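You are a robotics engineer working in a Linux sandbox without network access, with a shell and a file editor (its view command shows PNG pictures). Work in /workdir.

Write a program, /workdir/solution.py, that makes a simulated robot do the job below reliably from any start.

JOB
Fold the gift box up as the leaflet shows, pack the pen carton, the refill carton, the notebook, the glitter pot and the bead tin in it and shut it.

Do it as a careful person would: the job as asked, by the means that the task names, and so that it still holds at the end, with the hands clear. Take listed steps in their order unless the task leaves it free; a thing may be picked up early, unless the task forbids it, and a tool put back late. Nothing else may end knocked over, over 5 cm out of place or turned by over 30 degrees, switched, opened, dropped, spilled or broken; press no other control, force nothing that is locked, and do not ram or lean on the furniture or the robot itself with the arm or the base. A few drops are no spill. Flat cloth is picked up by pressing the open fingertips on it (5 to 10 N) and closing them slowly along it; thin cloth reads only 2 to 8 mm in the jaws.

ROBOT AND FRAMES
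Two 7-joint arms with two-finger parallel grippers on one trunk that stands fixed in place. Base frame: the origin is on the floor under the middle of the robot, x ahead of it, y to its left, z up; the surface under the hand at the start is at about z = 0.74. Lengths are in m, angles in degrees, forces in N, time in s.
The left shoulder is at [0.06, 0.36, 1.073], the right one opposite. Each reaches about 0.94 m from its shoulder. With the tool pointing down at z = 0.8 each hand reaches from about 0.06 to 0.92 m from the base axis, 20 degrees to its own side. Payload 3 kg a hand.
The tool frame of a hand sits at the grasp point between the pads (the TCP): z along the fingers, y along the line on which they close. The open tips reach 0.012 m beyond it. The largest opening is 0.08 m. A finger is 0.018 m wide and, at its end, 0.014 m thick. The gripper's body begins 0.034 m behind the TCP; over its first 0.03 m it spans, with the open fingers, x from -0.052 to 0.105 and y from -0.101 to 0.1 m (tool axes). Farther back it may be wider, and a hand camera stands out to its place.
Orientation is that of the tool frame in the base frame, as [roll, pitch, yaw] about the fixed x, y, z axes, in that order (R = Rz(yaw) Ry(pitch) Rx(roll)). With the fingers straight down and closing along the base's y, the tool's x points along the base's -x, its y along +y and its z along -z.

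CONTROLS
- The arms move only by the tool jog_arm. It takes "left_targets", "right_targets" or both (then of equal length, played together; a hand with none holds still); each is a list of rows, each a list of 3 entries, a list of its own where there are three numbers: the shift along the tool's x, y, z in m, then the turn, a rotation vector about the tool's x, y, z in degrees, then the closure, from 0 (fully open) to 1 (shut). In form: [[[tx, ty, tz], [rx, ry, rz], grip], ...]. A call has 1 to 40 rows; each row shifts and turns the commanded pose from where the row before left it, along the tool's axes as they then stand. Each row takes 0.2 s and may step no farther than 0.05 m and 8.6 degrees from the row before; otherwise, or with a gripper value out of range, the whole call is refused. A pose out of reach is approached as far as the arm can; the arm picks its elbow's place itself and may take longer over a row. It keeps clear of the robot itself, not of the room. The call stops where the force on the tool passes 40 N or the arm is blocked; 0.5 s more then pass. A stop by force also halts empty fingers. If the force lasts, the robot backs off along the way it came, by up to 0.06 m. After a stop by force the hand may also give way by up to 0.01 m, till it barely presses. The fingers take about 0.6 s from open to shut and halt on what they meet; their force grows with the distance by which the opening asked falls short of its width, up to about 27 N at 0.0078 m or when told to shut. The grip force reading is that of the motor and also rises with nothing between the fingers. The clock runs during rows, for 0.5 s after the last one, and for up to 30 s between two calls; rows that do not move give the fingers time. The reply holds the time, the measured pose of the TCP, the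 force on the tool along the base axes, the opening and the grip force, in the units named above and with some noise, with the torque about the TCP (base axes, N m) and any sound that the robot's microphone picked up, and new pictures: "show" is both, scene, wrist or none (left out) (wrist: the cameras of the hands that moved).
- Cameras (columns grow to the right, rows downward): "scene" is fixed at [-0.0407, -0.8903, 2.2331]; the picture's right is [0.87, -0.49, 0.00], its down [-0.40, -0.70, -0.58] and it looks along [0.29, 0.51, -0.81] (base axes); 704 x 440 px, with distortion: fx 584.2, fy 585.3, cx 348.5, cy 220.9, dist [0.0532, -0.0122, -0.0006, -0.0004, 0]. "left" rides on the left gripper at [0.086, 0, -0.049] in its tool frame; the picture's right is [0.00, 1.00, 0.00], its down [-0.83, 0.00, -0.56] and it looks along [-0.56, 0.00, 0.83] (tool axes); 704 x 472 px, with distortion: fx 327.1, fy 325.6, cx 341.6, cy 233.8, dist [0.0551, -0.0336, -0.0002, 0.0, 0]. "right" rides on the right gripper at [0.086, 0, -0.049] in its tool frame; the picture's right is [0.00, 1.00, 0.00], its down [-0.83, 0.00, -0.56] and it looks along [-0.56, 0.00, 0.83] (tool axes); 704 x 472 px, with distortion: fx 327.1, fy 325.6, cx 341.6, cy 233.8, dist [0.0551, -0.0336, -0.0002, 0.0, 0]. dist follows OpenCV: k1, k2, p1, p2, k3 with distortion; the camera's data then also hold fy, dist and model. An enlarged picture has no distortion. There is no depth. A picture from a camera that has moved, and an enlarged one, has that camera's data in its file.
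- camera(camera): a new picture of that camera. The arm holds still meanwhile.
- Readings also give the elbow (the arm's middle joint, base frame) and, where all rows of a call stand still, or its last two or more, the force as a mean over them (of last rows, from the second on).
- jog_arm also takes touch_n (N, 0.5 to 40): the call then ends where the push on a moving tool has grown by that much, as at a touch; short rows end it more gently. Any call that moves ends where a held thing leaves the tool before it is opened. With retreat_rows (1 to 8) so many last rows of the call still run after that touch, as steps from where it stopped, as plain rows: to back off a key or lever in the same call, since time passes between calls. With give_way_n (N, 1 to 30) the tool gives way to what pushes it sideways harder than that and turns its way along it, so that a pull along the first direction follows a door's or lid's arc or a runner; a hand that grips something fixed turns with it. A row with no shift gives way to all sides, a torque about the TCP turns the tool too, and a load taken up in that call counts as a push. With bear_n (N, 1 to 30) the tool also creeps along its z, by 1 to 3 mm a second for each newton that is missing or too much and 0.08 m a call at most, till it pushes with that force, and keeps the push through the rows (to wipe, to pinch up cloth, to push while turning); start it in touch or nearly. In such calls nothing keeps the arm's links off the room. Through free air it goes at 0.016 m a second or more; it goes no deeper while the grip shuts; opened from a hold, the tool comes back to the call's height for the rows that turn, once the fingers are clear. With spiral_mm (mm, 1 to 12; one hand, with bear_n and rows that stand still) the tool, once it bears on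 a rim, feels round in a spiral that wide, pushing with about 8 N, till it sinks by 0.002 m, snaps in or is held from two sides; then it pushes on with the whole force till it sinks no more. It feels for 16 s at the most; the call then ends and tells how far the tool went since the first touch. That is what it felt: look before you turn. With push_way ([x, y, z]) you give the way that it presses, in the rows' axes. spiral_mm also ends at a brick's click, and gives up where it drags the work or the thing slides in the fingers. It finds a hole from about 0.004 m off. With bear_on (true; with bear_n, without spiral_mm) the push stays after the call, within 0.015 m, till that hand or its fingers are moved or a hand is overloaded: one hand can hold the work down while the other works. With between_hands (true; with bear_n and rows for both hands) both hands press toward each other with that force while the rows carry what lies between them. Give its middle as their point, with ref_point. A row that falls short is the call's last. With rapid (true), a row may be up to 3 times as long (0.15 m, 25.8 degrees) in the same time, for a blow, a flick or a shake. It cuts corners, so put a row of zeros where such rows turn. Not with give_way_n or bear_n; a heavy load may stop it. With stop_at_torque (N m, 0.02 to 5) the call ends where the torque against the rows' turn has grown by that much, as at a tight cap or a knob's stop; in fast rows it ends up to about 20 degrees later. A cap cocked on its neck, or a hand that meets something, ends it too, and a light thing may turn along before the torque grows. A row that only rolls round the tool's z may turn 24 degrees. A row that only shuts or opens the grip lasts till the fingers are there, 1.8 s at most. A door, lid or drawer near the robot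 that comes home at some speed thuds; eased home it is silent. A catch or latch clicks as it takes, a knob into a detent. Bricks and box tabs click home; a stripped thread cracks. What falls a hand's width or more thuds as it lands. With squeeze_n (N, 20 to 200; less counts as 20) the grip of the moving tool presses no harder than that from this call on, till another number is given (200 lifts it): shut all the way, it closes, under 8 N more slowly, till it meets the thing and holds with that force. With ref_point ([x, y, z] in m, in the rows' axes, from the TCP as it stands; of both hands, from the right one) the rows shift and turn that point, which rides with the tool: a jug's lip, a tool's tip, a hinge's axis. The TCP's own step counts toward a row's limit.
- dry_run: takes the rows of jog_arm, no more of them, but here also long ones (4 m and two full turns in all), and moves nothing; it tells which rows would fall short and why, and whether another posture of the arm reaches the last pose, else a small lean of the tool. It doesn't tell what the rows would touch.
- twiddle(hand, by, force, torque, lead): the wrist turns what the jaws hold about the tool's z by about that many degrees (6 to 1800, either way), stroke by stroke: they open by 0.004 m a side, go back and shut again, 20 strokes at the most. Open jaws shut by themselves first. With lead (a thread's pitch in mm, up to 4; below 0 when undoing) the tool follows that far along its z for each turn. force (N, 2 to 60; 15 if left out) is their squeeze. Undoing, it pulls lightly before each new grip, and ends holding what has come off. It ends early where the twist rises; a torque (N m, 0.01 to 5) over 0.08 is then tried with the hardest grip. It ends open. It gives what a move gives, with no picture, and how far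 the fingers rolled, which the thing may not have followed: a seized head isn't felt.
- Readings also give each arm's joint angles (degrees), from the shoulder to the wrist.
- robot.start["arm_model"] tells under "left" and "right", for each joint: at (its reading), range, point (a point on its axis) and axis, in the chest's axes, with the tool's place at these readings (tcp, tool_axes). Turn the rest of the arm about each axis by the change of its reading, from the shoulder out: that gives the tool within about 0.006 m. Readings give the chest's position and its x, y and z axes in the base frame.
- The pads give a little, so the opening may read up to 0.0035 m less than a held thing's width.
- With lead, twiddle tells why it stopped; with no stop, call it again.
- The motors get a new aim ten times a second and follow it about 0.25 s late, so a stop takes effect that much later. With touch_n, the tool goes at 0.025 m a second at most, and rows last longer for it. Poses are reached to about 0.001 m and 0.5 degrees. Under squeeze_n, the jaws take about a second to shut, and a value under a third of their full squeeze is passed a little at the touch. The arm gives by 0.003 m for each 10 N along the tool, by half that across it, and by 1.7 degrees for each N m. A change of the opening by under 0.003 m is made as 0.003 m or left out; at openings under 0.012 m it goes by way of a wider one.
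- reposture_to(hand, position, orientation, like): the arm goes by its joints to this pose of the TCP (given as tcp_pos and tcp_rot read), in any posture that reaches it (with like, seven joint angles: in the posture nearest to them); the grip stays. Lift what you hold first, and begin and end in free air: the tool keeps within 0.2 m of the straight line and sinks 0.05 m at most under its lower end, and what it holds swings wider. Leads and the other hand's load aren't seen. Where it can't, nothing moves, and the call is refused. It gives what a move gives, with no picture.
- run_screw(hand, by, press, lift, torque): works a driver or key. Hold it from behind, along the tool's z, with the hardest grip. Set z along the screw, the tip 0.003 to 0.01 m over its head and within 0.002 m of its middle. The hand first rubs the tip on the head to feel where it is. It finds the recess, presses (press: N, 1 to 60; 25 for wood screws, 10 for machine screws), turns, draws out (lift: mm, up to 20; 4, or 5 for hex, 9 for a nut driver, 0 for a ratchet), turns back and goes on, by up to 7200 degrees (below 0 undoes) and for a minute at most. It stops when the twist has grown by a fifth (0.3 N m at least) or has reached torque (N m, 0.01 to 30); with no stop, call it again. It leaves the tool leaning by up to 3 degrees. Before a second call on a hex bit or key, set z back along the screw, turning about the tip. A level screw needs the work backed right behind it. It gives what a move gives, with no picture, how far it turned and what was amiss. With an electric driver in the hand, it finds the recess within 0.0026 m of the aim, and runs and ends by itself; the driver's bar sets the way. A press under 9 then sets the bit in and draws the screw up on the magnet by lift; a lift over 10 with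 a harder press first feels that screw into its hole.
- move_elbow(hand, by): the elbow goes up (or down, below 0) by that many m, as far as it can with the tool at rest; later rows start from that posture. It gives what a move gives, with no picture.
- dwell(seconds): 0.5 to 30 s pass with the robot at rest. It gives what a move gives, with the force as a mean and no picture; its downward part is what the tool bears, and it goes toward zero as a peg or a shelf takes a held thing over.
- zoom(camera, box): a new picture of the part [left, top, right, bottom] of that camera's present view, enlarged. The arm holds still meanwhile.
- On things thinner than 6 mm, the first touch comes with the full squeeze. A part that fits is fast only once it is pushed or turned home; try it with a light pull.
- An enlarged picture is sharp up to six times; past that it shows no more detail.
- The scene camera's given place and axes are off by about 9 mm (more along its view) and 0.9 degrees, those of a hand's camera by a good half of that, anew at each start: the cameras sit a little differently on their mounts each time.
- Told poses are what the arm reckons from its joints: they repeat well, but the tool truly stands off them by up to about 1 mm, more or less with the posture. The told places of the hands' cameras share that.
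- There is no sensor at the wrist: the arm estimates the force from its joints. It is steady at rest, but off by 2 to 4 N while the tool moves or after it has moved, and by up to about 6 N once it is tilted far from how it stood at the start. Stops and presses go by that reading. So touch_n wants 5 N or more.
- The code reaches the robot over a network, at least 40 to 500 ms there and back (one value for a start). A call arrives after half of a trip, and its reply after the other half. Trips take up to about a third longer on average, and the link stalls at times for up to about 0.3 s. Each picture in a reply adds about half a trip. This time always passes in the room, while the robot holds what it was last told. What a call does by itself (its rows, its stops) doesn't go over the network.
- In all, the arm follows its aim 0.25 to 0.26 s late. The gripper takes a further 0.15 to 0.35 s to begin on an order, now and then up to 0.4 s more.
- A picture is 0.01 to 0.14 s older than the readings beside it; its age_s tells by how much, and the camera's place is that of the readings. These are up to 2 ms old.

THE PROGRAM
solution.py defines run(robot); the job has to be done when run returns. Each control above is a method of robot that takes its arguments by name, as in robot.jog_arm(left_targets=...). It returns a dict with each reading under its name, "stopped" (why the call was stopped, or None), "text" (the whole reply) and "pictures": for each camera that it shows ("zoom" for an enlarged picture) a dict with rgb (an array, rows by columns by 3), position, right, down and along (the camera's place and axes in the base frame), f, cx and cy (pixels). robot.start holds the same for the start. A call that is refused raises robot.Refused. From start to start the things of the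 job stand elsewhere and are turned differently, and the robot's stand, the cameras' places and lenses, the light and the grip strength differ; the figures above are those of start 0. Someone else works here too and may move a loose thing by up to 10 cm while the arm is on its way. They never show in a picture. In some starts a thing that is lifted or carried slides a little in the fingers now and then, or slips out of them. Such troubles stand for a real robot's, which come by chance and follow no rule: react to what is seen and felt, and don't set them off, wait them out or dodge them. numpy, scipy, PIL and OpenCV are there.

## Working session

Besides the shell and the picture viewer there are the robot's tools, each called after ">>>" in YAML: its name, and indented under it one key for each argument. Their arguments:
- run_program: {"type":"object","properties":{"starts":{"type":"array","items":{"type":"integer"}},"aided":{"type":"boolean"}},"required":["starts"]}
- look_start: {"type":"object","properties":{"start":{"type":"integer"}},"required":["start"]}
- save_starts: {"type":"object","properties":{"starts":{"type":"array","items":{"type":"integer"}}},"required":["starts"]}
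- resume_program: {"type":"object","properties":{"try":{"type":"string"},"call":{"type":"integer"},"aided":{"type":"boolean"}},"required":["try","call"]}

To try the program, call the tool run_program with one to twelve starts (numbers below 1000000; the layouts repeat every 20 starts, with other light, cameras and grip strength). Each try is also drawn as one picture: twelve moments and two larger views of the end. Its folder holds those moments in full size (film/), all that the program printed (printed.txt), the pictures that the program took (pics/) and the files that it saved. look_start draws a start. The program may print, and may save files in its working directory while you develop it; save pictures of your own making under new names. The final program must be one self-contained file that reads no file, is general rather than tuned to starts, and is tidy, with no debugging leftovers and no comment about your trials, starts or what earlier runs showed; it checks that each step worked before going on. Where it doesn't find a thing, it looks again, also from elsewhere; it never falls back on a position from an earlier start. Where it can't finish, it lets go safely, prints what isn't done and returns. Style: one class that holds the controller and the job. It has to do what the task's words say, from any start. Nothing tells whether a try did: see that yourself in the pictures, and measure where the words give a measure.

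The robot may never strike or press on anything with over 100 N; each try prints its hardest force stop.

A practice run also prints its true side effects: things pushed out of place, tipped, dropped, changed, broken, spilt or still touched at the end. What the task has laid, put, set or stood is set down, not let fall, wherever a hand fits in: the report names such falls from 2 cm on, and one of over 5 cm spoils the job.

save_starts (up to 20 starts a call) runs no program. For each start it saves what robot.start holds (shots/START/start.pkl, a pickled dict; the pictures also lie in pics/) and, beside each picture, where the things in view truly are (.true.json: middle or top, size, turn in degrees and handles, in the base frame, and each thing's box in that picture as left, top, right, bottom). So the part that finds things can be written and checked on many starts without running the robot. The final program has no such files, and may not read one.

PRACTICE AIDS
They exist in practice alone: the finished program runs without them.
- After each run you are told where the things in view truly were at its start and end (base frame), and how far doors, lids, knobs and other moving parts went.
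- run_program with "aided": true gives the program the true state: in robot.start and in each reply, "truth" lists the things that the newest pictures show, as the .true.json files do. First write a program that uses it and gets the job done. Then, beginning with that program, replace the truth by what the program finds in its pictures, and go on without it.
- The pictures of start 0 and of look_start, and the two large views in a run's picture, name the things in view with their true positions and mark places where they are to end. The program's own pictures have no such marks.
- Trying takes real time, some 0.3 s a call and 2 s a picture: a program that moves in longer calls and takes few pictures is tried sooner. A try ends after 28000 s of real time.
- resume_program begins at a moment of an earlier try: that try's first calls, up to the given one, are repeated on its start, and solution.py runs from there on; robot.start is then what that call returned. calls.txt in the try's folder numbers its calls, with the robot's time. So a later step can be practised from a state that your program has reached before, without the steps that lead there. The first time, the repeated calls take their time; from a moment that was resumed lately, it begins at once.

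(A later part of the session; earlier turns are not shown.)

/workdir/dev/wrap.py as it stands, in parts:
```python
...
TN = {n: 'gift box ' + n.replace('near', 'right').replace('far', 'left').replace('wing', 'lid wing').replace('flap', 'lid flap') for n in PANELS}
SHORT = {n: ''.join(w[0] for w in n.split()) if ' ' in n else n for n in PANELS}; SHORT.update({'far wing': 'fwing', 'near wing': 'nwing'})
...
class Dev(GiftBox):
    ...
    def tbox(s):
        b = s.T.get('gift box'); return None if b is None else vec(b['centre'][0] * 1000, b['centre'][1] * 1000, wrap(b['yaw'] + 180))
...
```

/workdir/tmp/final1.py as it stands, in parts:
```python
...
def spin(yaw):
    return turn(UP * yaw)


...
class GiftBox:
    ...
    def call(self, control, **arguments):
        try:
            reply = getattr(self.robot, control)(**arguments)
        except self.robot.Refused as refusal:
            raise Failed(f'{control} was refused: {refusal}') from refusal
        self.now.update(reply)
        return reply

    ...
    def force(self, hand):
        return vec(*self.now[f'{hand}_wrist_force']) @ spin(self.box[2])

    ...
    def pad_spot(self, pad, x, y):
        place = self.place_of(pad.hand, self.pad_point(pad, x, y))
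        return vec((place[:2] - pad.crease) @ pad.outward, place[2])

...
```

```bash
cd /workdir; cat src/c_see.py src/d_find.py; cat dev/wrap.py dev/mk.py
```

```text
    # ---------------------------------------------------------------- seeing

    def view(self, hand):
        """A picture of a hand's camera, with a map of how pink it is. Burnt-out pixels count as half pink."""
        picture = self.call('camera', camera=hand)['pictures'][hand]
        return self.develop(hand, picture, self.measured(hand), self.width(hand), self.measured(OTHER[hand]))

    @staticmethod
    def develop(hand, picture, pose, width, other):
        rgb = cv2.GaussianBlur(picture['rgb'].astype(np.float32), (0, 0), 0.7)
        light = cv2.GaussianBlur(rgb.sum(2), (0, 0), 5) + 60
        pink = rgb @ np.float32([1, -1.6, 0.6]) / light / 0.08 + 0.5 * np.clip((rgb.min(2) - 235) / 15, 0, 1)
        return SimpleNamespace(hand=hand, picture=picture, rgb=rgb, pink=pink, pose=pose, width=width, other=other)

    def eye(self, view):
        """The camera's place and axes, corrected for the way it sits on its mount."""
        picture, mount = view.picture, self.mount[view.hand]
        axes = np.array([picture['right'], picture['down'], picture['along']]).T
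        return 1000 * np.array(picture['position']) - TABLE * UP + axes @ mount[:3], axes @ turn(mount[3:])

    def pixels(self, view, points):
        place, axes = self.eye(view)
        picture, seen = view.picture, (points - place) @ axes
        x, y = np.moveaxis(seen[..., :2] / np.maximum(seen[..., 2:], 1), -1, 0)
        k1, k2, p1, p2, k3 = picture.get('dist', np.zeros(5))
        r2 = np.minimum(x * x + y * y, 2)
        gain = 1 + r2 * (k1 + r2 * (k2 + r2 * k3))
        u, v = x * gain + 2 * p1 * x * y + p2 * (r2 + 2 * x * x), y * gain + p1 * (r2 + 2 * y * y) + 2 * p2 * x * y
        return np.stack([picture['cx'] + picture['f'] * u, picture['cy'] + picture.get('fy', picture['f']) * v], -1)

    def in_sight(self, view, points):
        """Which points lie in the picture and are hidden neither by the hand's fingers nor by the other hand."""
        uv = self.pixels(view, points)
        inside = ((uv > 4) & (uv < vec(*view.pink.shape[::-1]) - 5)).all(-1)
        position, axes = view.pose
        start, end = (self.eye(view)[0] - position) @ axes, (points - position) @ axes
        for x in (-9, 9):
            share = (start[0] - x) / np.maximum(start[0] - end[..., 0], 1e-3)
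            y, z = (start[k] + share * (end[..., k] - start[k]) for k in (1, 2))
            gap = abs(y) - view.width / 2
            inside &= ~((share < 1) & (z < 15) & (gap > -3) & (gap < 17 + 0.4 * (12 - z)))
        position, axes = view.other
        start, way = (self.eye(view)[0] - position) @ axes, (points - self.eye(view)[0]) @ axes + 1e-9
        for low, high in HAND_HULL:
            ends = np.stack([(low - start) / way, (high - start) / way])
            inside &= np.maximum(ends.min(0).max(-1), 0) > np.minimum(ends.max(0).min(-1), 1)
        return inside

    @staticmethod
    def sample(image, uv):
        return cv2.remap(image, np.clip(uv, -9, 9999).astype(np.float32), None, cv2.INTER_LINEAR,
                         borderMode=cv2.BORDER_REPLICATE)

    def plan_view(self, view, middle, reach, height, scale):
        """The picture as seen straight from above on a level plane; rows follow y, columns x."""
        steps = np.arange(-reach, reach + 0.1, scale)
        x, y = np.meshgrid(middle[0] + steps, middle[1] + steps)
        points = np.stack([x, y, np.full_like(x, height)], -1)
        uv = self.pixels(view, points)
        return self.sample(view.rgb, uv), self.sample(view.pink, uv), self.in_sight(view, points)

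    @staticmethod
    def edge_ways(rgb, seen):
        """Direction of the edge at each pixel, as cosine and sine of twice its angle, faded out where it is weak."""
        image = np.log(rgb + 25)
        dx, dy = (cv2.Sobel(image, cv2.CV_32F, 1 - k, k) for k in (0, 1))
        strength = ((dx * dx + dy * dy).sum(2) + 0.12) / np.maximum(seen, 1e-6)
        return np.dstack([(dx * dx - dy * dy).sum(2), (2 * dx * dy).sum(2)]) / strength[..., None]

    @staticmethod
    def match(maps, pattern, middle, scale, yaws):
        """The best place for a pattern on plan views. pattern(yaw) gives points and their weights in each map."""
        maps, best = maps.astype(np.float32), (-np.inf, None)
        for yaw in yaws:
            points, weights = pattern(yaw)
            cells = np.round(placed(points, (0, 0, yaw))[:, 1::-1] / scale).astype(int)
            size = abs(cells).max(0)
            kernel = np.zeros((*(2 * size + 1), maps.shape[2]), np.float32)
            np.add.at(kernel, tuple((cells + size).T), weights)
            score = sum(cv2.filter2D(maps[..., k], -1, kernel[..., k], borderType=cv2.BORDER_CONSTANT)
                        for k in range(maps.shape[2]))
            _, top, _, cell = cv2.minMaxLoc(score)
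            if top > best[0]:
                best = top, vec(*(middle[:2] + (vec(*cell) - (len(score) - 1) / 2) * scale), yaw)
        return best

    # ---------------------------------------------------------------- finding the box

    def shape(self):
        """For each panel, the turn and shift that take it from the flat card to where it is now."""
        frames = {}
        for name, panel in PANELS.items():
            if panel.parent is None:
                frames[name] = placed(np.eye(3), (0, 0, self.box[2])).T, vec(*self.box[:2], HALF)
            else:
                (axes, origin), fold = frames[panel.parent], turn(panel.axis * self.angle[name])
                frames[name] = axes @ fold, origin + axes @ (panel.hinge - fold @ panel.hinge)
        return frames

    @staticmethod
    def first_hit(frames, eye, points):
        """How far toward each point a ray goes until it meets the card, 1 being at the point."""
        nearest = np.full(len(points), np.inf)
        for name, (axes, origin) in frames.items():
            start, way = (eye - origin) @ axes, (points - eye) @ axes
            share = -start[2] / (way[:, 2] + 1e-9)
            inside = ((start + share[:, None] * way) @ PANELS[name].sides.T < PANELS[name].limits + 1).all(1)
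            nearest = np.where(inside & (share > 0), np.minimum(nearest, share), nearest)
        return nearest

    def outline(self, view, names=PANELS, cuts=False):
        """The edges of the card that the view should show against something else than card."""
        frames, eye, parts = self.shape(), self.eye(view)[0], []
        for name in names:
            panel, (axes, origin) = PANELS[name], frames[name]
            toward = unit((eye - origin) @ axes - panel.points)
            outward = unit(np.cross(np.cross(panel.normals, UP), toward))
            outward *= np.sign((outward * panel.normals).sum(1))[:, None]
            local = panel.points + HALF * np.where(panel.crease[:, None], outward, UP * np.sign(toward[:, 2:]))
            cut = ~panel.crease & ((toward * panel.normals).sum(1) > 0.5) & cuts
            parts.append((np.full(len(local), name, object), local, local @ axes.T + origin, outward @ axes.T,
                          np.cross(panel.normals, UP) @ axes.T, cut, abs(toward[:, 2]) > 0.12))
        if 'floor' in names:
            (axes, origin), (local, inward, _) = frames['floor'], SLOTS
            local, near = local + HALF * UP, np.linalg.norm(eye - placed((0, 90, 0), self.box)) < 300
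            parts.append((np.full(len(local), 'floor', object), local, local @ axes.T + origin, -inward @ axes.T,
                          np.cross(inward, UP) @ axes.T, np.full(len(local), True), np.full(len(local), near)))
        owner, local, points, outward, tangent, cut, facing = (np.concatenate(part) for part in zip(*parts))
        distance = np.linalg.norm(points - eye, axis=1)
        clear = np.isinf(self.first_hit(frames, eye, points + outward * (3 + distance / 150)[:, None]))
        clear |= cut & ((1 - self.first_hit(frames, eye, points)) * distance < 2)
        keep = clear & facing & self.in_sight(view, points)
        points, uv = points[keep], self.pixels(view, points[keep])
        normal = unit(self.pixels(view, points + tangent[keep]) - uv)[:, ::-1] * (1, -1)
        normal *= np.sign(((self.pixels(view, points + outward[keep]) - uv) * normal).sum(1))[:, None]
        return SimpleNamespace(view=view, owner=owner[keep], local=local[keep], points=points, uv=uv, normal=normal,
                               scale=distance[keep] / view.picture['f'])

    def snap(self, edges, reach):
        """For each point of an outline, how far along its normal the pink ends, in pixels, and how sharply."""
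        if not len(edges.uv):
            return np.zeros(0), np.zeros(0)
        limit = np.maximum(reach / edges.scale, 1.5)
        steps = np.arange(-np.ceil(min(limit.max(), 30)) - 2, np.ceil(min(limit.max(), 30)) + 2.1, 0.5)
        tangent = edges.normal[:, ::-1] * (1, -1)
        line = edges.uv[:, None] + steps[:, None] * edges.normal[:, None]
        pink = sum(self.sample(edges.view.pink, line + k * tangent[:, None]) for k in (-2, 0, 2)) / 3
        drop, steps = pink[:, :-6] - pink[:, 6:], steps[3:-3]
        drop = np.where(pink[:, 6:] < np.maximum(0.7 * pink[:, :-6], 0.55), drop, 0)
        best = np.argmax(np.where(abs(steps) <= limit[:, None], drop, -9), 1)
        rows = np.arange(len(best))
        near = np.clip(best[:, None] + np.arange(-3, 4), 0, len(steps) - 1)
        weight = np.maximum(drop[rows[:, None], near] - 0.5 * drop[rows, best][:, None], 0) + 1e-6
        return (steps[near] * weight).sum(1) / weight.sum(1), np.clip(drop[rows, best] / 0.45, 0, 1)

    def fit(self, views, loose=(), reaches=(8, 4, 2.5), calibrate=False):
        """Lay the model on the pictures, by the place of the box and its folds. The loose folds are little known.

        The cameras may shift a little to suit; to calibrate, they may shift more, and the shift is kept.
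        """
        def take(values):
            self.box = values[:3]
            self.angle.update(zip(hinges, values[3:]))
            self.mount = dict(zip(HANDS, values[-12:].reshape(2, 6)))

        def offsets(values):
            take(values)
            frames, rows = self.shape(), []
            for edges in found:
                points = np.empty_like(edges.local)
                for name in set(edges.owner):
                    mine = edges.owner == name
                    points[mine] = edges.local[mine] @ frames[name][0].T + frames[name][1]
                rows.append(((self.pixels(edges.view, points) - edges.uv) * edges.normal).sum(1))
            return np.concatenate(rows)

        hinges, mount = [name for name in PANELS if self.angle[name] or name in loose], self.mount
        values = guess = np.r_[self.box, [self.angle[name] for name in hinges], mount['left'], mount['right']]
        doubt = np.r_[vec(5, 5, 1.5) / (4 if self.held else 1), [5 if name in loose else 2 for name in hinges],
                      np.repeat([0.4, 0.12] * 2, 3) * (8 if calibrate else 1)]
        for reach in reaches:
            found = [self.outline(view) for view in views]
            shift, sharp = np.hstack([self.snap(edges, reach) for edges in found])
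            noise = np.hypot(0.5, 0.5 / np.concatenate([edges.scale for edges in found])) * reach / 2.5
            slope = np.stack([offsets(values + nudge) for nudge in np.diag(doubt / 100)], 1) * 100 / noise[:, None]
            step = np.zeros(len(values))
            for _ in range(15):
                weighted = slope.T * 0.3 * sharp * (sharp > 0.4) / (1 + (slope @ step - shift / noise) ** 2)
                step = np.linalg.solve(weighted @ slope + np.eye(len(step)),
                                       weighted @ (shift / noise) + (guess - values) / doubt)
            values = values + step * doubt
            take(values)
        if not calibrate:
            self.mount = mount

    def agreement(self, views, names=PANELS, cuts=False):
        """How many points of the model's outline the pictures bear out, and their share of those not burnt out."""
        good = known = 0
        for edges in (self.outline(view, names, cuts) for view in views):
            if len(edges.uv):
                sharp = self.snap(edges, 1.5)[1] > 0.4
                burnt = self.sample(edges.view.rgb, (edges.uv - 2 * edges.normal)[None])[0].min(1) > 230
                good, known = good + sharp.sum(), known + (sharp | ~burnt).sum()
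        return good, good / max(known, 1)

    def seek_box(self, views, reach, swing):
        """Try places and turns round the expected one, and keep that which shows pink inside the outline only."""
        outlines, best = [self.outline(view) for view in views], (-np.inf, None)
        steps = np.arange(-reach, reach + 1, 8)
        shifts = np.stack([*np.meshgrid(steps, steps), np.zeros((len(steps),) * 2)], -1).reshape(-1, 1, 3)
        middle = vec(*self.box[:2], 0)
        for yaw in np.arange(-swing, swing + 1, 2.5):
            score = np.zeros(len(shifts))
            for edges in (edges for edges in outlines if len(edges.uv)):
                points = (edges.points[::2] - middle) @ spin(yaw).T + middle + shifts
                uv, gap = self.pixels(edges.view, points), (7 / edges.scale[:, None] * edges.normal)[::2]
                inner, outer = (np.clip(self.sample(edges.view.pink, uv + k * gap), 0.2, 0.8) for k in (-1, 1))
                score += ((inner - outer) * self.in_sight(edges.view, points)).sum(1)
            if score.max() > best[0]:
                best = score.max(), self.box + shifts[score.argmax(), 0] + yaw * UP
        self.box = best[1]

    def gauge(self, views, name, low, high, variants):
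        """Find the fold of a panel between two angles, and which variant of the folds beyond it suits best."""
        angles, found = np.arange(low, high + 1, 2.0), []
        for variant in variants:
            scores = []
            for angle in angles:
                self.angle.update({name: angle, **variant})
                outlines = [self.outline(view, family(name), True) for view in views]
                scores.append(sum((self.snap(edges, 1)[1] - 0.35).sum() for edges in outlines))
            scores = np.convolve(np.pad(scores, 1, 'edge'), [1, 2, 1], 'valid')
            found.append((scores.max(), {name: angles[scores.argmax()], **variant}))
        self.angle.update(max(found, key=lambda pair: pair[0])[1])

    # ---------------------------------------------------------------- finding the other things

    def edge_map(self, views, middle, reach, height):
        """The edges that the views agree on in a level plane, at 2 mm a pixel. Those of pink things count less."""
        total, count = 0, 0
        for view in views:
            rgb, pink, seen = self.plan_view(view, middle, reach, height, 2)
            seen = cv2.erode(np.uint8(seen), np.ones((7, 7))) > 0
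            weight = 1 - 0.4 * cv2.dilate(np.float32(pink > 0.75), np.ones((7, 7)))
            total = total + self.edge_ways(cv2.GaussianBlur(rgb, (0, 0), 0.8), seen) * weight[..., None]
            count = count + seen
        return total / np.maximum(count, 1)[..., None]

    @staticmethod
    def edge_pattern(points, normals):
        def pattern(yaw):
            twice = 2 * np.radians(bearing(normals.T) + yaw)
            return points, np.stack([np.cos(twice), np.sin(twice)], 1) / len(points)
        return pattern

    def find_white(self, view):
        """The camera's colour cast, from the pale and grey things in its view."""
        rgb = view.rgb.reshape(-1, 3)
        rgb = rgb[(np.ptp(rgb, axis=1) < 0.3 * rgb.max(1)) & (rgb.min(1) > 70) & (rgb.max(1) < 240)]
        if len(rgb):
            self.white = np.median(rgb / rgb.mean(1, keepdims=True), 0)

    def find_room(self, views):
        """The table's near edge, the line that the leaflet stands on, and the board."""
        middle, reach = vec(600, 0), 560
        xs = middle[0] + np.arange(-reach, reach + 1, 2)
        ground = self.edge_map(views, middle, reach, 0)
        profile = np.percentile(cv2.blur(ground[..., 0], (1, 41)), 65, axis=0) * (xs < self.box[0] - 60)
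        self.table_edge = xs[profile > 0.6 * profile.max()].max() - 2
        pattern = self.edge_pattern(*dots(oblong(*BOARD[:2]), 4)[:2])
        self.board = self.match(self.edge_map(views, middle, reach, BOARD[2]), pattern, middle, 2, range(0, 180, 2))[1]
        grid = np.stack([*np.meshgrid(xs, xs - middle[0] + middle[1]), np.zeros((len(xs),) * 2)], -1)
        beyond = self.in_box(grid)[..., 0]
        ground *= ((beyond > 100) & (beyond < 480) & (outside(grid, self.board, BOARD) > 20))[..., None]
        line = np.outer(np.arange(-0.5, 0.5, 0.01) * LEAFLET[0], (0, 1, 0))
        pattern = self.edge_pattern(line, np.tile(vec(1, 0, 0), (len(line), 1)))
        self.leaflet = self.match(ground, pattern, middle, 2, range(-40, 41))[1]

    def find_item(self, name, view, middle, reach, floor, yaws=np.arange(0, 180, 3)):
        """Score (2 at best) and place of an item that lies at the height floor within reach of middle."""
        (length, width, height), hues, _ = ITEMS[name]
        corners = [along(a) * length / 2 for a in range(0, 360, 10)] if length == width else oblong(length, width)
        points, normals, _ = dots(corners, 2)

        def search(middle, reach, scale, yaws):
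            eye = self.eye(view)[0] - vec(*middle[:2], floor)
            parallax = vec(*eye[:2], 0) * height / eye[2]

            def pattern(yaw):
                ways = self.edge_pattern(points, normals)(yaw)[1]
                foot = parallax @ spin(yaw)
                outer = points + 2.5 * normals + np.outer(normals @ foot > 0, foot)
                weights = np.zeros((3, len(points), 3))
                weights[0, :, :2], weights[1, :, 2], weights[2, :, 2] = ways, 1 / len(points), -1 / len(points)
                weights[2] *= hues is not None
                return np.vstack([points, points - 1.5 * normals, outer]), weights.reshape(-1, 3)

            rgb, _, seen = self.plan_view(view, middle, reach + length / 2, floor + height, scale)
            hue, tint, light = cv2.split(cv2.cvtColor(rgb / self.white, cv2.COLOR_RGB2HSV))
            board = (hue > 205) * (hue < 240) * np.clip((190 - light) / 40, 0, 1)
            tint = np.clip((tint - 0.1 - 0.14 * board) / 0.12, 0, 1) * (tint * light > 14)
            colour = 0.5 - tint if hues is None else tint * (hue > hues[0]) * (hue < hues[1])
            ways = self.edge_ways(cv2.GaussianBlur(rgb, (0, 0), 0.8 / scale), seen)
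            return self.match(np.dstack([ways, colour * seen]), pattern, middle, scale, yaws)

        place = search(middle, reach, 1.25, [0] if length == width else yaws)[1]
        return search(place, 12, 0.75, [0] if length == width else place[2] + np.arange(-3, 3.1, 0.5))

# ================================================================ development wrapper
import re, resource, pickle, base64, json, time, traceback
np.set_printoptions(precision=1, suppress=True, linewidth=200)
TN = {n: 'gift box ' + n.replace('near', 'right').replace('far', 'left').replace('wing', 'lid wing').replace('flap', 'lid flap') for n in PANELS}
SHORT = {n: ''.join(w[0] for w in n.split()) if ' ' in n else n for n in PANELS}; SHORT.update({'far wing': 'fwing', 'near wing': 'nwing'})
class Stop(Exception): pass
class Dev(GiftBox):
    def __init__(s, robot):
        if 'arm_model' not in robot.start: robot.start['arm_model'] = STATE['model']
        super().__init__(robot); s.n = 0; s.T = {}; s.fresh = {}; s.log = []; s.ilog = []; s.states = {}; s.lines = []; s.t0 = time.time()
    def say(s, *a, loud=False, **k):
        t = ' '.join(str(x) for x in a); open('log.txt', 'a').write(t + '\n')
        if loud or VERBOSE: print(t)
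    def call(s, c, **a):
        s.n += 1; r = super().call(c, **a)
        for x in r.get('truth') or []: s.T[x['name']] = x; s.fresh[x['name']] = s.n
        if r['stopped'] or 'out of reach' in r['text'] or 'heard' in r['text']:
            s.say('  !', s.n, [l[:170] for l in r['text'].split('\n') if any(k in l for k in ('out of reach', 'heard', 'stopped'))][:2], loud=False)
        if c == 'move_elbow': s.say('  elbow up', s.n, a['hand'], r[a['hand'] + '_elbow'], r['text'].split('\n')[0][:150])
        if c == 'jog_arm':
            e = r.get('left_elbow') or s.now['left_elbow']
            if e[1] > 0.45: s.say('  elbow', s.n, e, np.round(s.now['left_joint angles']))
        return r
    def move(s, hand, way, *a, **k):
        try: super().move(hand, way, *a, **k)
        finally: open('joints.txt', 'a').write('%s|%d|%s|%s\n' % (s.task, s.n, hand[0], '|'.join(' '.join('%d' % x for x in s.now[h + '_joint angles']) + '|' + ' '.join('%d' % (1000 * x) for x in s.now[h + '_elbow']) + '|' + ' '.join('%.0f' % x for x in s.force(h)) for h in HANDS)))
        p, q = s.measured(hand), s.measured(OTHER[hand]); d = (q[0] - p[0]) * (1, 1, 0)
        if PROBE and np.linalg.norm(d) < 230:
            t = s.robot.dry_run(**{hand + '_targets': [[(0.04 * unit(d) @ p[1]).tolist(), [0, 0, 0], 0.0]]})['text']; s.n += 1
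            m = re.search(r'other arm.*?short by ([\d.]+)', t)
            if 'other arm' in t:
                f = [x for x in traceback.extract_stack() if x.name not in ('move', 'travel', 'feel')][-1]
                open('margin.txt', 'a').write('%s|%s|%d|%s|%s|%s\n' % (s.task, f.name + ' ' + hand, f.lineno, 40 - round(1000 * float(m.group(1))) if m else t[:200], s.box.round(), s.n))
    def view(s, hand):
        v = super().view(hand); v.n = s.n; return v
    def tbox(s):
        b = s.T.get('gift box'); return None if b is None else vec(b['centre'][0] * 1000, b['centre'][1] * 1000, wrap(b['yaw'] + 180))
    def tang(s): return {n: s.T[TN[n]]['now'] for n in PANELS if TN[n] in s.T and s.n - s.fresh[TN[n]] < 2}
    def locate(s, views, hinges=()):
        rec = dict(n=s.n, views=[(v.picture['position'], v.hand, v.pose, v.width) for v in views], box0=s.box, angle0=s.pre or dict(s.angle), hinges=list(hinges), ranges=s.ranges, mount=dict(s.mount), held=s.held)
        d = super().locate(views, hinges); t = s.tbox(); ta = s.tang(); c, sh = s.agreement(views)
        rec.update(box=s.box, angle=dict(s.angle), tbox=t, tang=ta); s.log.append(rec)
        err = '' if t is None else (s.box - t) @ spin(t[2])
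        off = {SHORT[n]: (round(float(s.angle[n])), round(a)) for n, a in ta.items() if n in hinges or abs(a - s.angle[n]) > 5}
        bad = t is not None and (np.abs(err).max() > 2.6 or any(abs(ta[n] - s.angle[n]) > 6 for n in hinges if n in ta))
        s.say('  look', s.n, 'd%.1f' % d, err, '%d %.2f' % (c, sh), off or '', {SHORT[n]: round(float(s.angle[n])) for n in hinges if n not in ta} or '', loud=bad and LOUD)
        if TRUTH:
            s.angle.update(ta)
            if np.abs(err).max() > 2.6: s.box = t
        return d
    pre = ranges = task = None
    def measure(s, *v, **r):
        s.pre, s.ranges = dict(s.angle), r
        try: super().measure(*v, **r)
        finally: s.pre = s.ranges = None
    def find_room(s, views):
        super().find_room(views); t = s.tbox()
        s.say('  room', 'box', s.box, '' if t is None else s.box - t, 'edge', s.table_edge, 'board', s.board, 'leaf', s.leaflet, 'foot', round((s.leaflet - s.box)[:2] @ along(s.leaflet[2])), np.array([s.agreement([v])[1] for v in views]) * 10, loud=LOUD)
    def find_item(s, name, view, middle, reach, floor, *a):
        sc, p = super().find_item(name, view, middle, reach, floor, *a); t = s.T.get(name)
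        e = '' if not t else (p[:2] - 1000 * vec(*t['centre'][:2]), round(wrap(p[2] - t['yaw'], 90)), round(1000 * t['centre'][2] - TABLE - floor - ITEMS[name][0][2] / 2), s.n - s.fresh[name])
        s.say('  item', s.n, name[:4], 'r', reach, 'fl', round(floor), '%.2f' % sc, s.in_box(vec(*p[:2], 0))[:2], *e, 'w%.1f' % s.width('left'))
        s.ilog.append(dict(n=s.n, name=name, view=(view.picture['position'], view.hand, view.pose, view.width, view.other), middle=middle, reach=reach, floor=floor, truth=t, mount=dict(s.mount), box=s.box))
        return sc, p
    def make_room(s, stage):
        a = s.box; l = s.lack(stage, a[None], 0); super().make_room(stage); s.say('  place', stage, a, l, '->', s.box, s.lack(stage, s.box[None], 0))
    def attempt(s, task, step, *more):
        s.states[task] = (s.n, pickle.dumps({k: ({h: tuple(p) for h, p in v.items()} if k == 'aim' else v) for k, v in s.__dict__.items() if k not in ('robot', 'now', 'n', 'T', 'fresh', 'log', 'ilog', 'states', 'lines', 't0')}))
        s.task = task
        if task == LAST: raise Stop
        s.say(task, s.n, round(s.now['time_s']), 'rt', round(time.time() - s.t0))
        if TRIES == 1:
            try: step(); return True
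            except Failed as f: s.say('FAILED', task, s.n, f, loud=True); raise Stop
        def logged():
            try: step()
            except Failed as f: s.say('FAILED', task, s.n, f); raise
        return super().attempt(task, logged, *more)
    def back_off(s):
        s.say('  back off', s.n); super().back_off()
    def steps(s):
        st = super().steps(); return st[[t[0] for t in st].index(FIRST):] if FIRST else st
def run(robot):
    d = Dev(robot)
    if STATE:
        d.__dict__.update(pickle.loads(STATE['state'])); d.aim = {h: Pose(*p) for h, p in d.aim.items()}; d.n = STATE['n']
    try: (MAIN or Dev.run)(d)
    except Stop: pass
    except Exception: d.say(traceback.format_exc()[-500:], loud=True)
    d.say('end', resource.getrusage(0).ru_maxrss // 1024, 'MB', d.n, round(d.now['time_s']), 'rt', round(time.time() - d.t0), loud=True)
    pickle.dump(dict(log=d.log, ilog=d.ilog, states=d.states, model=robot.start['arm_model'], T=d.T), open('dev.pkl', 'wb'))
"""mk.py final | mk.py [k=v ...] [from=run:task] [main=file]"""
import sys,glob,pickle
src=''.join(open(f).read() for f in sorted(glob.glob('/workdir/src/*.py')))
if sys.argv[1:]!=['final']:
    o=dict(VERBOSE=0,PROBE=0,LOUD=1,TRUTH=0,TRIES=3,FIRST=None,LAST=None,STATE=None); extra='MAIN=None\n'
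    for a in sys.argv[1:]:
        k,v=a.split('=',1)
        if k=='from':
            r,t=v.split(':'); D=pickle.load(open(glob.glob(f'/workdir/runs/{r}/dev.pkl')[0],'rb')); t=[x for x in D['states'] if t in x][0]
            n,st=D['states'][t]; o.update(FIRST=t,STATE=dict(n=n,state=st,model=D['model'])); print('resume',r,'call',n,t)
        elif k=='main': extra=open(v).read()
        else: o[k.upper()]=int(v) if v.isdigit() else v
    src+=open('/workdir/dev/wrap.py').read()+''.join(f'{k}={v!r}\n' for k,v in o.items())+extra
open('/workdir/solution.py','w').write(src); compile(src,'s','exec')
```

```bash
cd /workdir; ls runs | tail -14; ls runs/105_start129/ ; ls runs/105_start129/pics | sed -n 165,200p; sed -n 150,190p runs/105_start129/calls.txt | cut -c1-200; cat runs/105_start129/printed.txt; cat tmp/m_fr.py; cat tmp/mont.py
```

```text
103_start115
104_start101
105_start120
105_start121
105_start122
105_start123
105_start125
105_start127
105_start128
105_start129
105_start133
105_start135
105_start136
105_start137
calls.txt
film
film.png
pics
printed.txt
solution.py
150 319.3 s jog_arm
151 323.0 s jog_arm
152 323.3 s camera
153 323.9 s camera
154 327.1 s jog_arm
155 330.4 s jog_arm
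156 335.2 s dwell
157 337.4 s jog_arm
158 339.4 s jog_arm
159 339.7 s camera
160 340.2 s camera
161 343.4 s jog_arm
162 345.2 s jog_arm
163 349.7 s jog_arm
164 352.4 s jog_arm
165 354.9 s jog_arm
166 358.7 s jog_arm
167 361.2 s jog_arm
168 361.5 s camera
169 362.0 s camera
170 362.6 s camera
171 363.1 s camera
172 368.6 s jog_arm
173 368.9 s camera
174 369.4 s camera
175 374.2 s jog_arm
176 374.6 s camera
177 375.1 s camera
178 376.5 s jog_arm
179 378.8 s jog_arm
180 379.8 s jog_arm
181 381.9 s jog_arm
182 383.8 s jog_arm
183 386.8 s jog_arm
184 389.4 s jog_arm
185 391.9 s jog_arm
186 395.7 s jog_arm
187 398.1 s jog_arm
188 398.4 s camera
189 398.9 s camera
190 399.5 s camera
Could not fold the front wall: stopped in row 9 (left hand): the force on the tool changed by as much as was asked; the commanded pose now lies on the row's line, as far along as the tool got.
Could not fold the front wall: stopped in row 9 (left hand): the force on the tool changed by as much as was asked; the commanded pose now lies on the row's line, as far along as the tool got.
Could not fold the front wall: stopped in row 4 (left hand): the force on the tool changed by as much as was asked; the commanded pose now lies on the row's line, as far along as the tool got.
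Could not fold the front wall: stopped in row 20 (left hand): the force on the tool passed its limit at 44 N (the readings are from after the stop); the commanded pose is now the measured one.
Not done: fold the front wall, fold the far wing, fold the near wing, fold the flap, raise the lid, pack the pen carton, pack the refill carton, pack the notebook, pack the glitter pot, pack the bead tin, check the order, shut the lid.
def MAIN(d):
    d.task='x'; self=d
    def rep(t):
        d.call('camera',camera='right'); d.call('camera',camera='left'); d.call('camera',camera='scene')
        print(t,d.pad_spot(pad,0,-31),d.force('left'),d.force('right'),{SHORT[n]:round(d.T[TN[n]]['now']) for n in ('front wall','wall top','inner wall','near front ear','near side','near back ear') if TN[n] in d.T and d.n-d.fresh[TN[n]]<3})
    pad = Pad('left', (0, 96.5), (0, 1), (-1, 0))
    d.held=None; d.angle.update({'front wall':49,'wall top':43,'inner wall':62}); d.box=vec(429,-255,5)
    d.aim={h:Pose(*d.measured(h),d.width(h)) for h in HANDS}
    d.take_stock_of_front()
    self.hold('right', (0, -78))
    mv=d.move
    def move(h,way,*a,**k):
        if h=='left' and len(way)>6 and a and a[0]==30:
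            for i in range(0,len(way),2): mv(h,way[i:i+2],*a,**k); rep(i)
        else: mv(h,way,*a,**k); rep(d.now['text'][-30:] if 'click' in d.now['text'] else '')
    d.move=move
    d.drag_front(pad); d.latch(pad)
import sys
from PIL import Image, ImageDraw
def mont(files,out,cols=2,scale=1.0,labels=None):
    ims=[Image.open(f).convert('RGB') if isinstance(f,str) else f for f in files]
    ims=[i.resize((int(i.width*scale),int(i.height*scale)),Image.LANCZOS) for i in ims]
    w=max(i.width for i in ims);h=max(i.height for i in ims)
    rows=(len(ims)+cols-1)//cols
    M=Image.new('RGB',(w*cols,h*rows))
    for k,i in enumerate(ims):
        M.paste(i,((k%cols)*w,(k//cols)*h))
        ImageDraw.Draw(M).text(((k%cols)*w+4,(k//cols)*h+4),labels[k] if labels else str(files[k])[-30:],fill=(255,255,0))
    M.save(out)
if __name__=='__main__':
    mont(sys.argv[4:],sys.argv[1],int(sys.argv[2]),float(sys.argv[3]))
```

```bash
cd /workdir; ls runs/105_start129/pics | wc -l; ls runs/105_start129/pics | grep png | tr '\n' ' '; ls runs/105_start129/film; sed -n 120,150p runs/105_start129/calls.txt | tr '\n' ';'; cat runs/105_start121/printed.txt | cut -c1-150; cat runs/105_start127/printed.txt; cat runs/105_start122/printed.txt | cut -c1-250
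```

```text
150
000_left.png 000_right.png 000_scene.png 002_left.png 003_right.png 007_right.png 010_right.png 012_right.png 016_left.png 019_left.png 021_left.png 027_left.png 028_right.png 035_left.png 036_right.png 046_left.png 047_right.png 051_left.png 052_right.png 063_left.png 064_right.png 071_left.png 072_right.png 079_left.png 080_right.png 083_left.png 084_right.png 090_left.png 091_right.png 100_left.png 101_right.png 105_left.png 106_right.png 116_left.png 117_right.png 122_left.png 123_right.png 138_left.png 139_right.png 144_left.png 145_right.png 162_left.png 163_right.png 167_left.png 168_right.png 173_left.png 174_right.png 183_left.png 184_right.png 191_left.png 192_right.png 201_left.png 202_right.png 203_left.png 204_right.png 207_left.png 208_right.png 210_left.png 211_right.png 223_left.png 224_right.png 225_left.png 226_right.png 228_left.png 229_right.png 232_left.png 233_right.png 245_left.png 246_right.png 247_left.png 248_right.png 250_left.png 251_right.png 253_left.png 254_right.png 00_0s.png
01_40s.png
02_67s.png
03_93s.png
04_115s.png
05_146s.png
06_174s.png
07_219s.png
08_264s.png
09_327s.png
10_389s.png
11_464s.png
120 255.8 s jog_arm;121 256.8 s jog_arm;122 259.5 s jog_arm;123 263.9 s jog_arm;124 267.0 s jog_arm;125 269.6 s jog_arm;126 274.1 s jog_arm;127 277.2 s jog_arm;128 279.5 s jog_arm;129 282.2 s jog_arm;130 284.6 s jog_arm;131 287.3 s jog_arm;132 289.5 s jog_arm;133 289.9 s camera;134 290.5 s camera;135 292.8 s jog_arm;136 294.5 s jog_arm;137 294.8 s camera;138 295.4 s camera;139 296.9 s jog_arm;140 299.1 s jog_arm;141 300.2 s jog_arm;142 304.6 s jog_arm;143 305.0 s camera;144 305.5 s camera;145 306.8 s jog_arm;146 308.4 s jog_arm;147 310.2 s jog_arm;148 313.0 s jog_arm;149 314.9 s jog_arm;150 319.3 s jog_arm;Could not fold the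 front wall: stopped in row 8 (left hand): the force on the tool changed by as much as was asked; the commanded pose now lies on the
Could not fold the front wall: stopped in row 8 (left hand): the force on the tool changed by as much as was asked; the commanded pose now lies on the
Could not fold the near wing: stopped in row 5 (left hand): the force on the tool passed its limit at 40 N (the readings are from after the stop); the
The box is folded, packed and shut.
Could not pack the pen carton: the pen carton does not go in.
Could not pack the pen carton: the pen carton does not go in.
Could not pack the pen carton: the pen carton does not go in.
The box is folded, packed and shut.
Could not fold the far wing: the far wing does not stand up.
Could not shut the lid: stopped in row 8 (left hand): the arm was blocked (forearm on something outside); the commanded pose is now the measured one.
Could not shut the lid: stopped in row 7 (left hand): the arm was blocked (forearm on something outside); the commanded pose is now the measured one.
Could not shut the lid: stopped in row 6 (left hand): the arm was blocked (forearm on something outside); the commanded pose is now the measured one.
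Could not shut the lid: stopped in row 2 (left hand): the arm was blocked; the commanded pose is now the measured one.
Not done: shut the lid.
```

```bash
cd /workdir; P=runs/105_start129/pics; python3 tmp/mont.py tmp/m.png 3 0.85 $P/167_left.png $P/173_left.png $P/174_right.png $P/183_left.png $P/184_right.png $P/191_left.png
```

```text
(no output)
```

View /workdir/tmp/m.png

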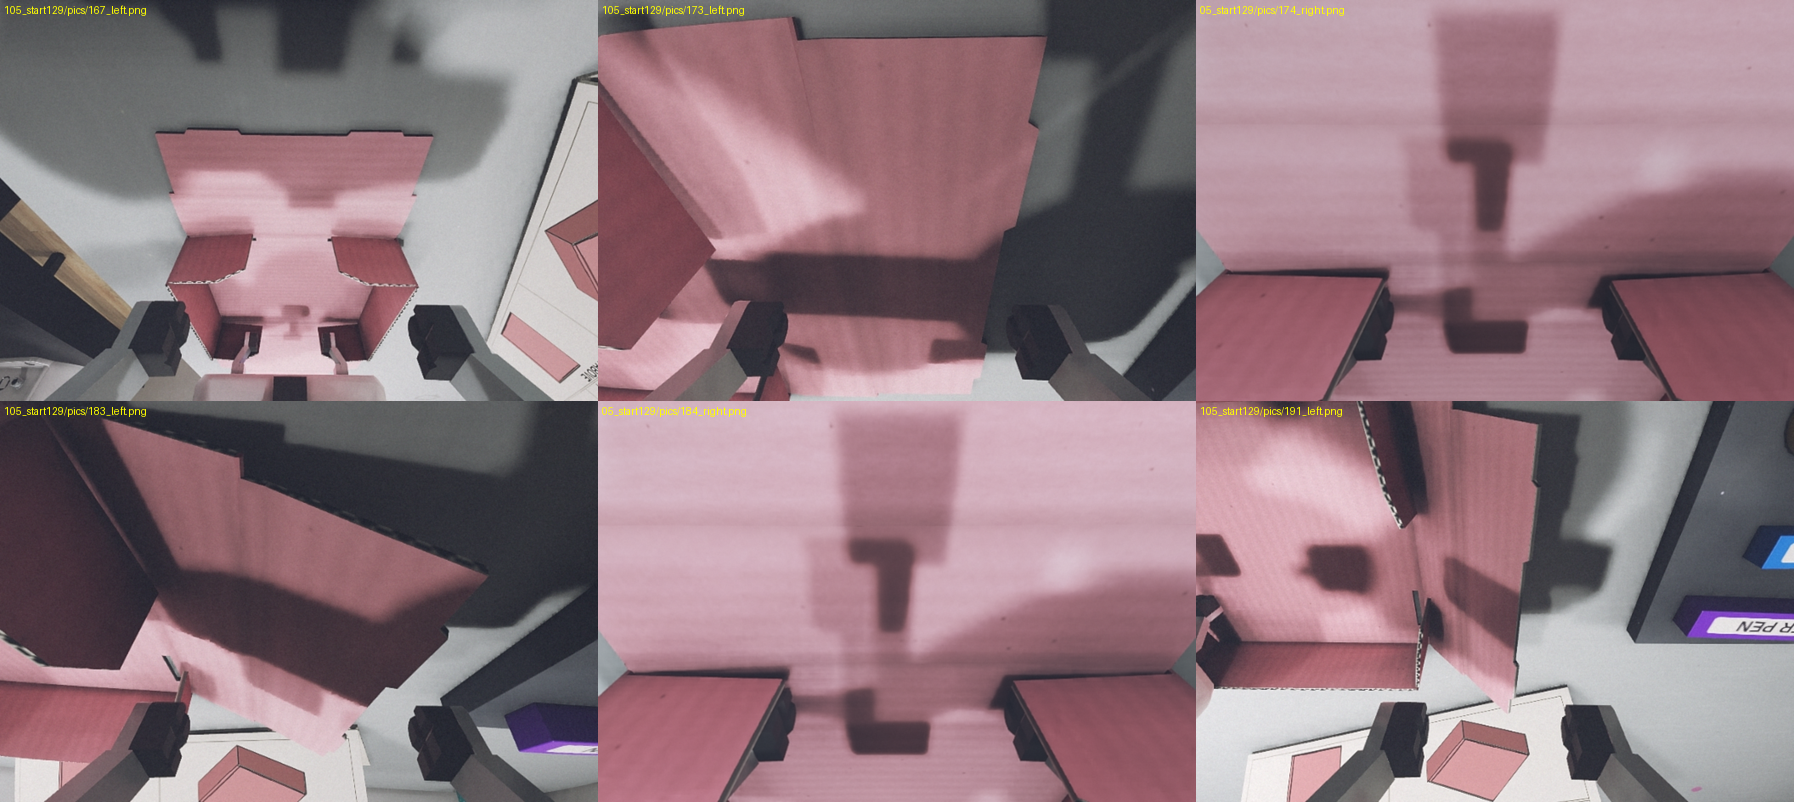

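```bash
cd /workdir; P=runs/105_start129/pics; python3 tmp/mont.py tmp/m.png 3 0.85 $P/201_left.png $P/207_left.png $P/210_left.png $P/223_left.png $P/228_left.png runs/105_start129/film/10_389s.png; python3 dev/mk.py truth=0 loud=1 verbose=1 tries=1 "last=fold the far wing" main=tmp/m_roll.py 2>&1 | tail -1
```

```text
FileNotFoundError: [Errno 2] No such file or directory: 'tmp/m_roll.py'
```

View /workdir/tmp/m.png

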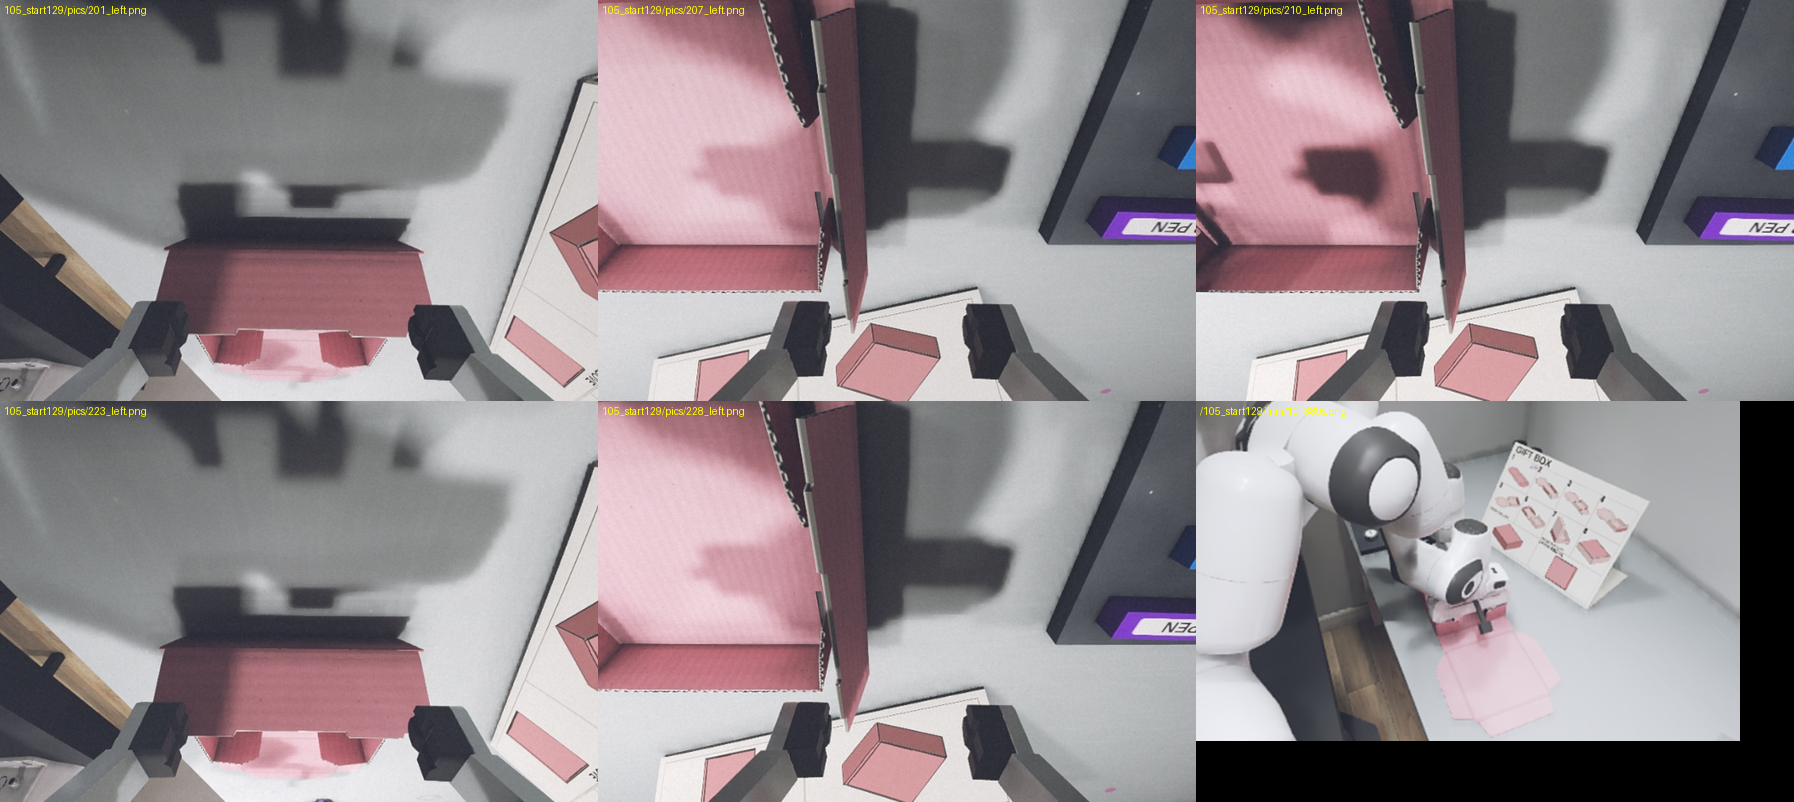

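```bash
cd /workdir; cat > tmp/m_roll.py <<'E'
MAIN=None
_roll=Dev.roll_front
def roll(d,pad):
    def rep(t):
        d.call('camera',camera='right'); d.call('camera',camera='left')
        print('  R',d.n,t,d.pad_spot(pad,0,-31),d.force('left'),d.force('right'),(d.tbox()-d.box)@spin(d.box[2]),{SHORT[n]:round(d.T[TN[n]]['now']) for n in ('front wall','wall top','inner wall','near front ear','far front ear','near side','far side') if TN[n] in d.T and d.n-d.fresh[TN[n]]<3})
    mv=d.move
    def move(h,way,*a,**k):
        try: mv(h,way,*a,**k)
        finally:
            if a and a[0] in (40,25): rep(len(way))
    d.move=move
    try: _roll(d,pad)
    finally: del d.move
Dev.roll_front=roll
E
python3 dev/mk.py truth=0 loud=1 verbose=0 tries=1 "last=fold the far wing" main=tmp/m_roll.py
```

```text
(no output)
```

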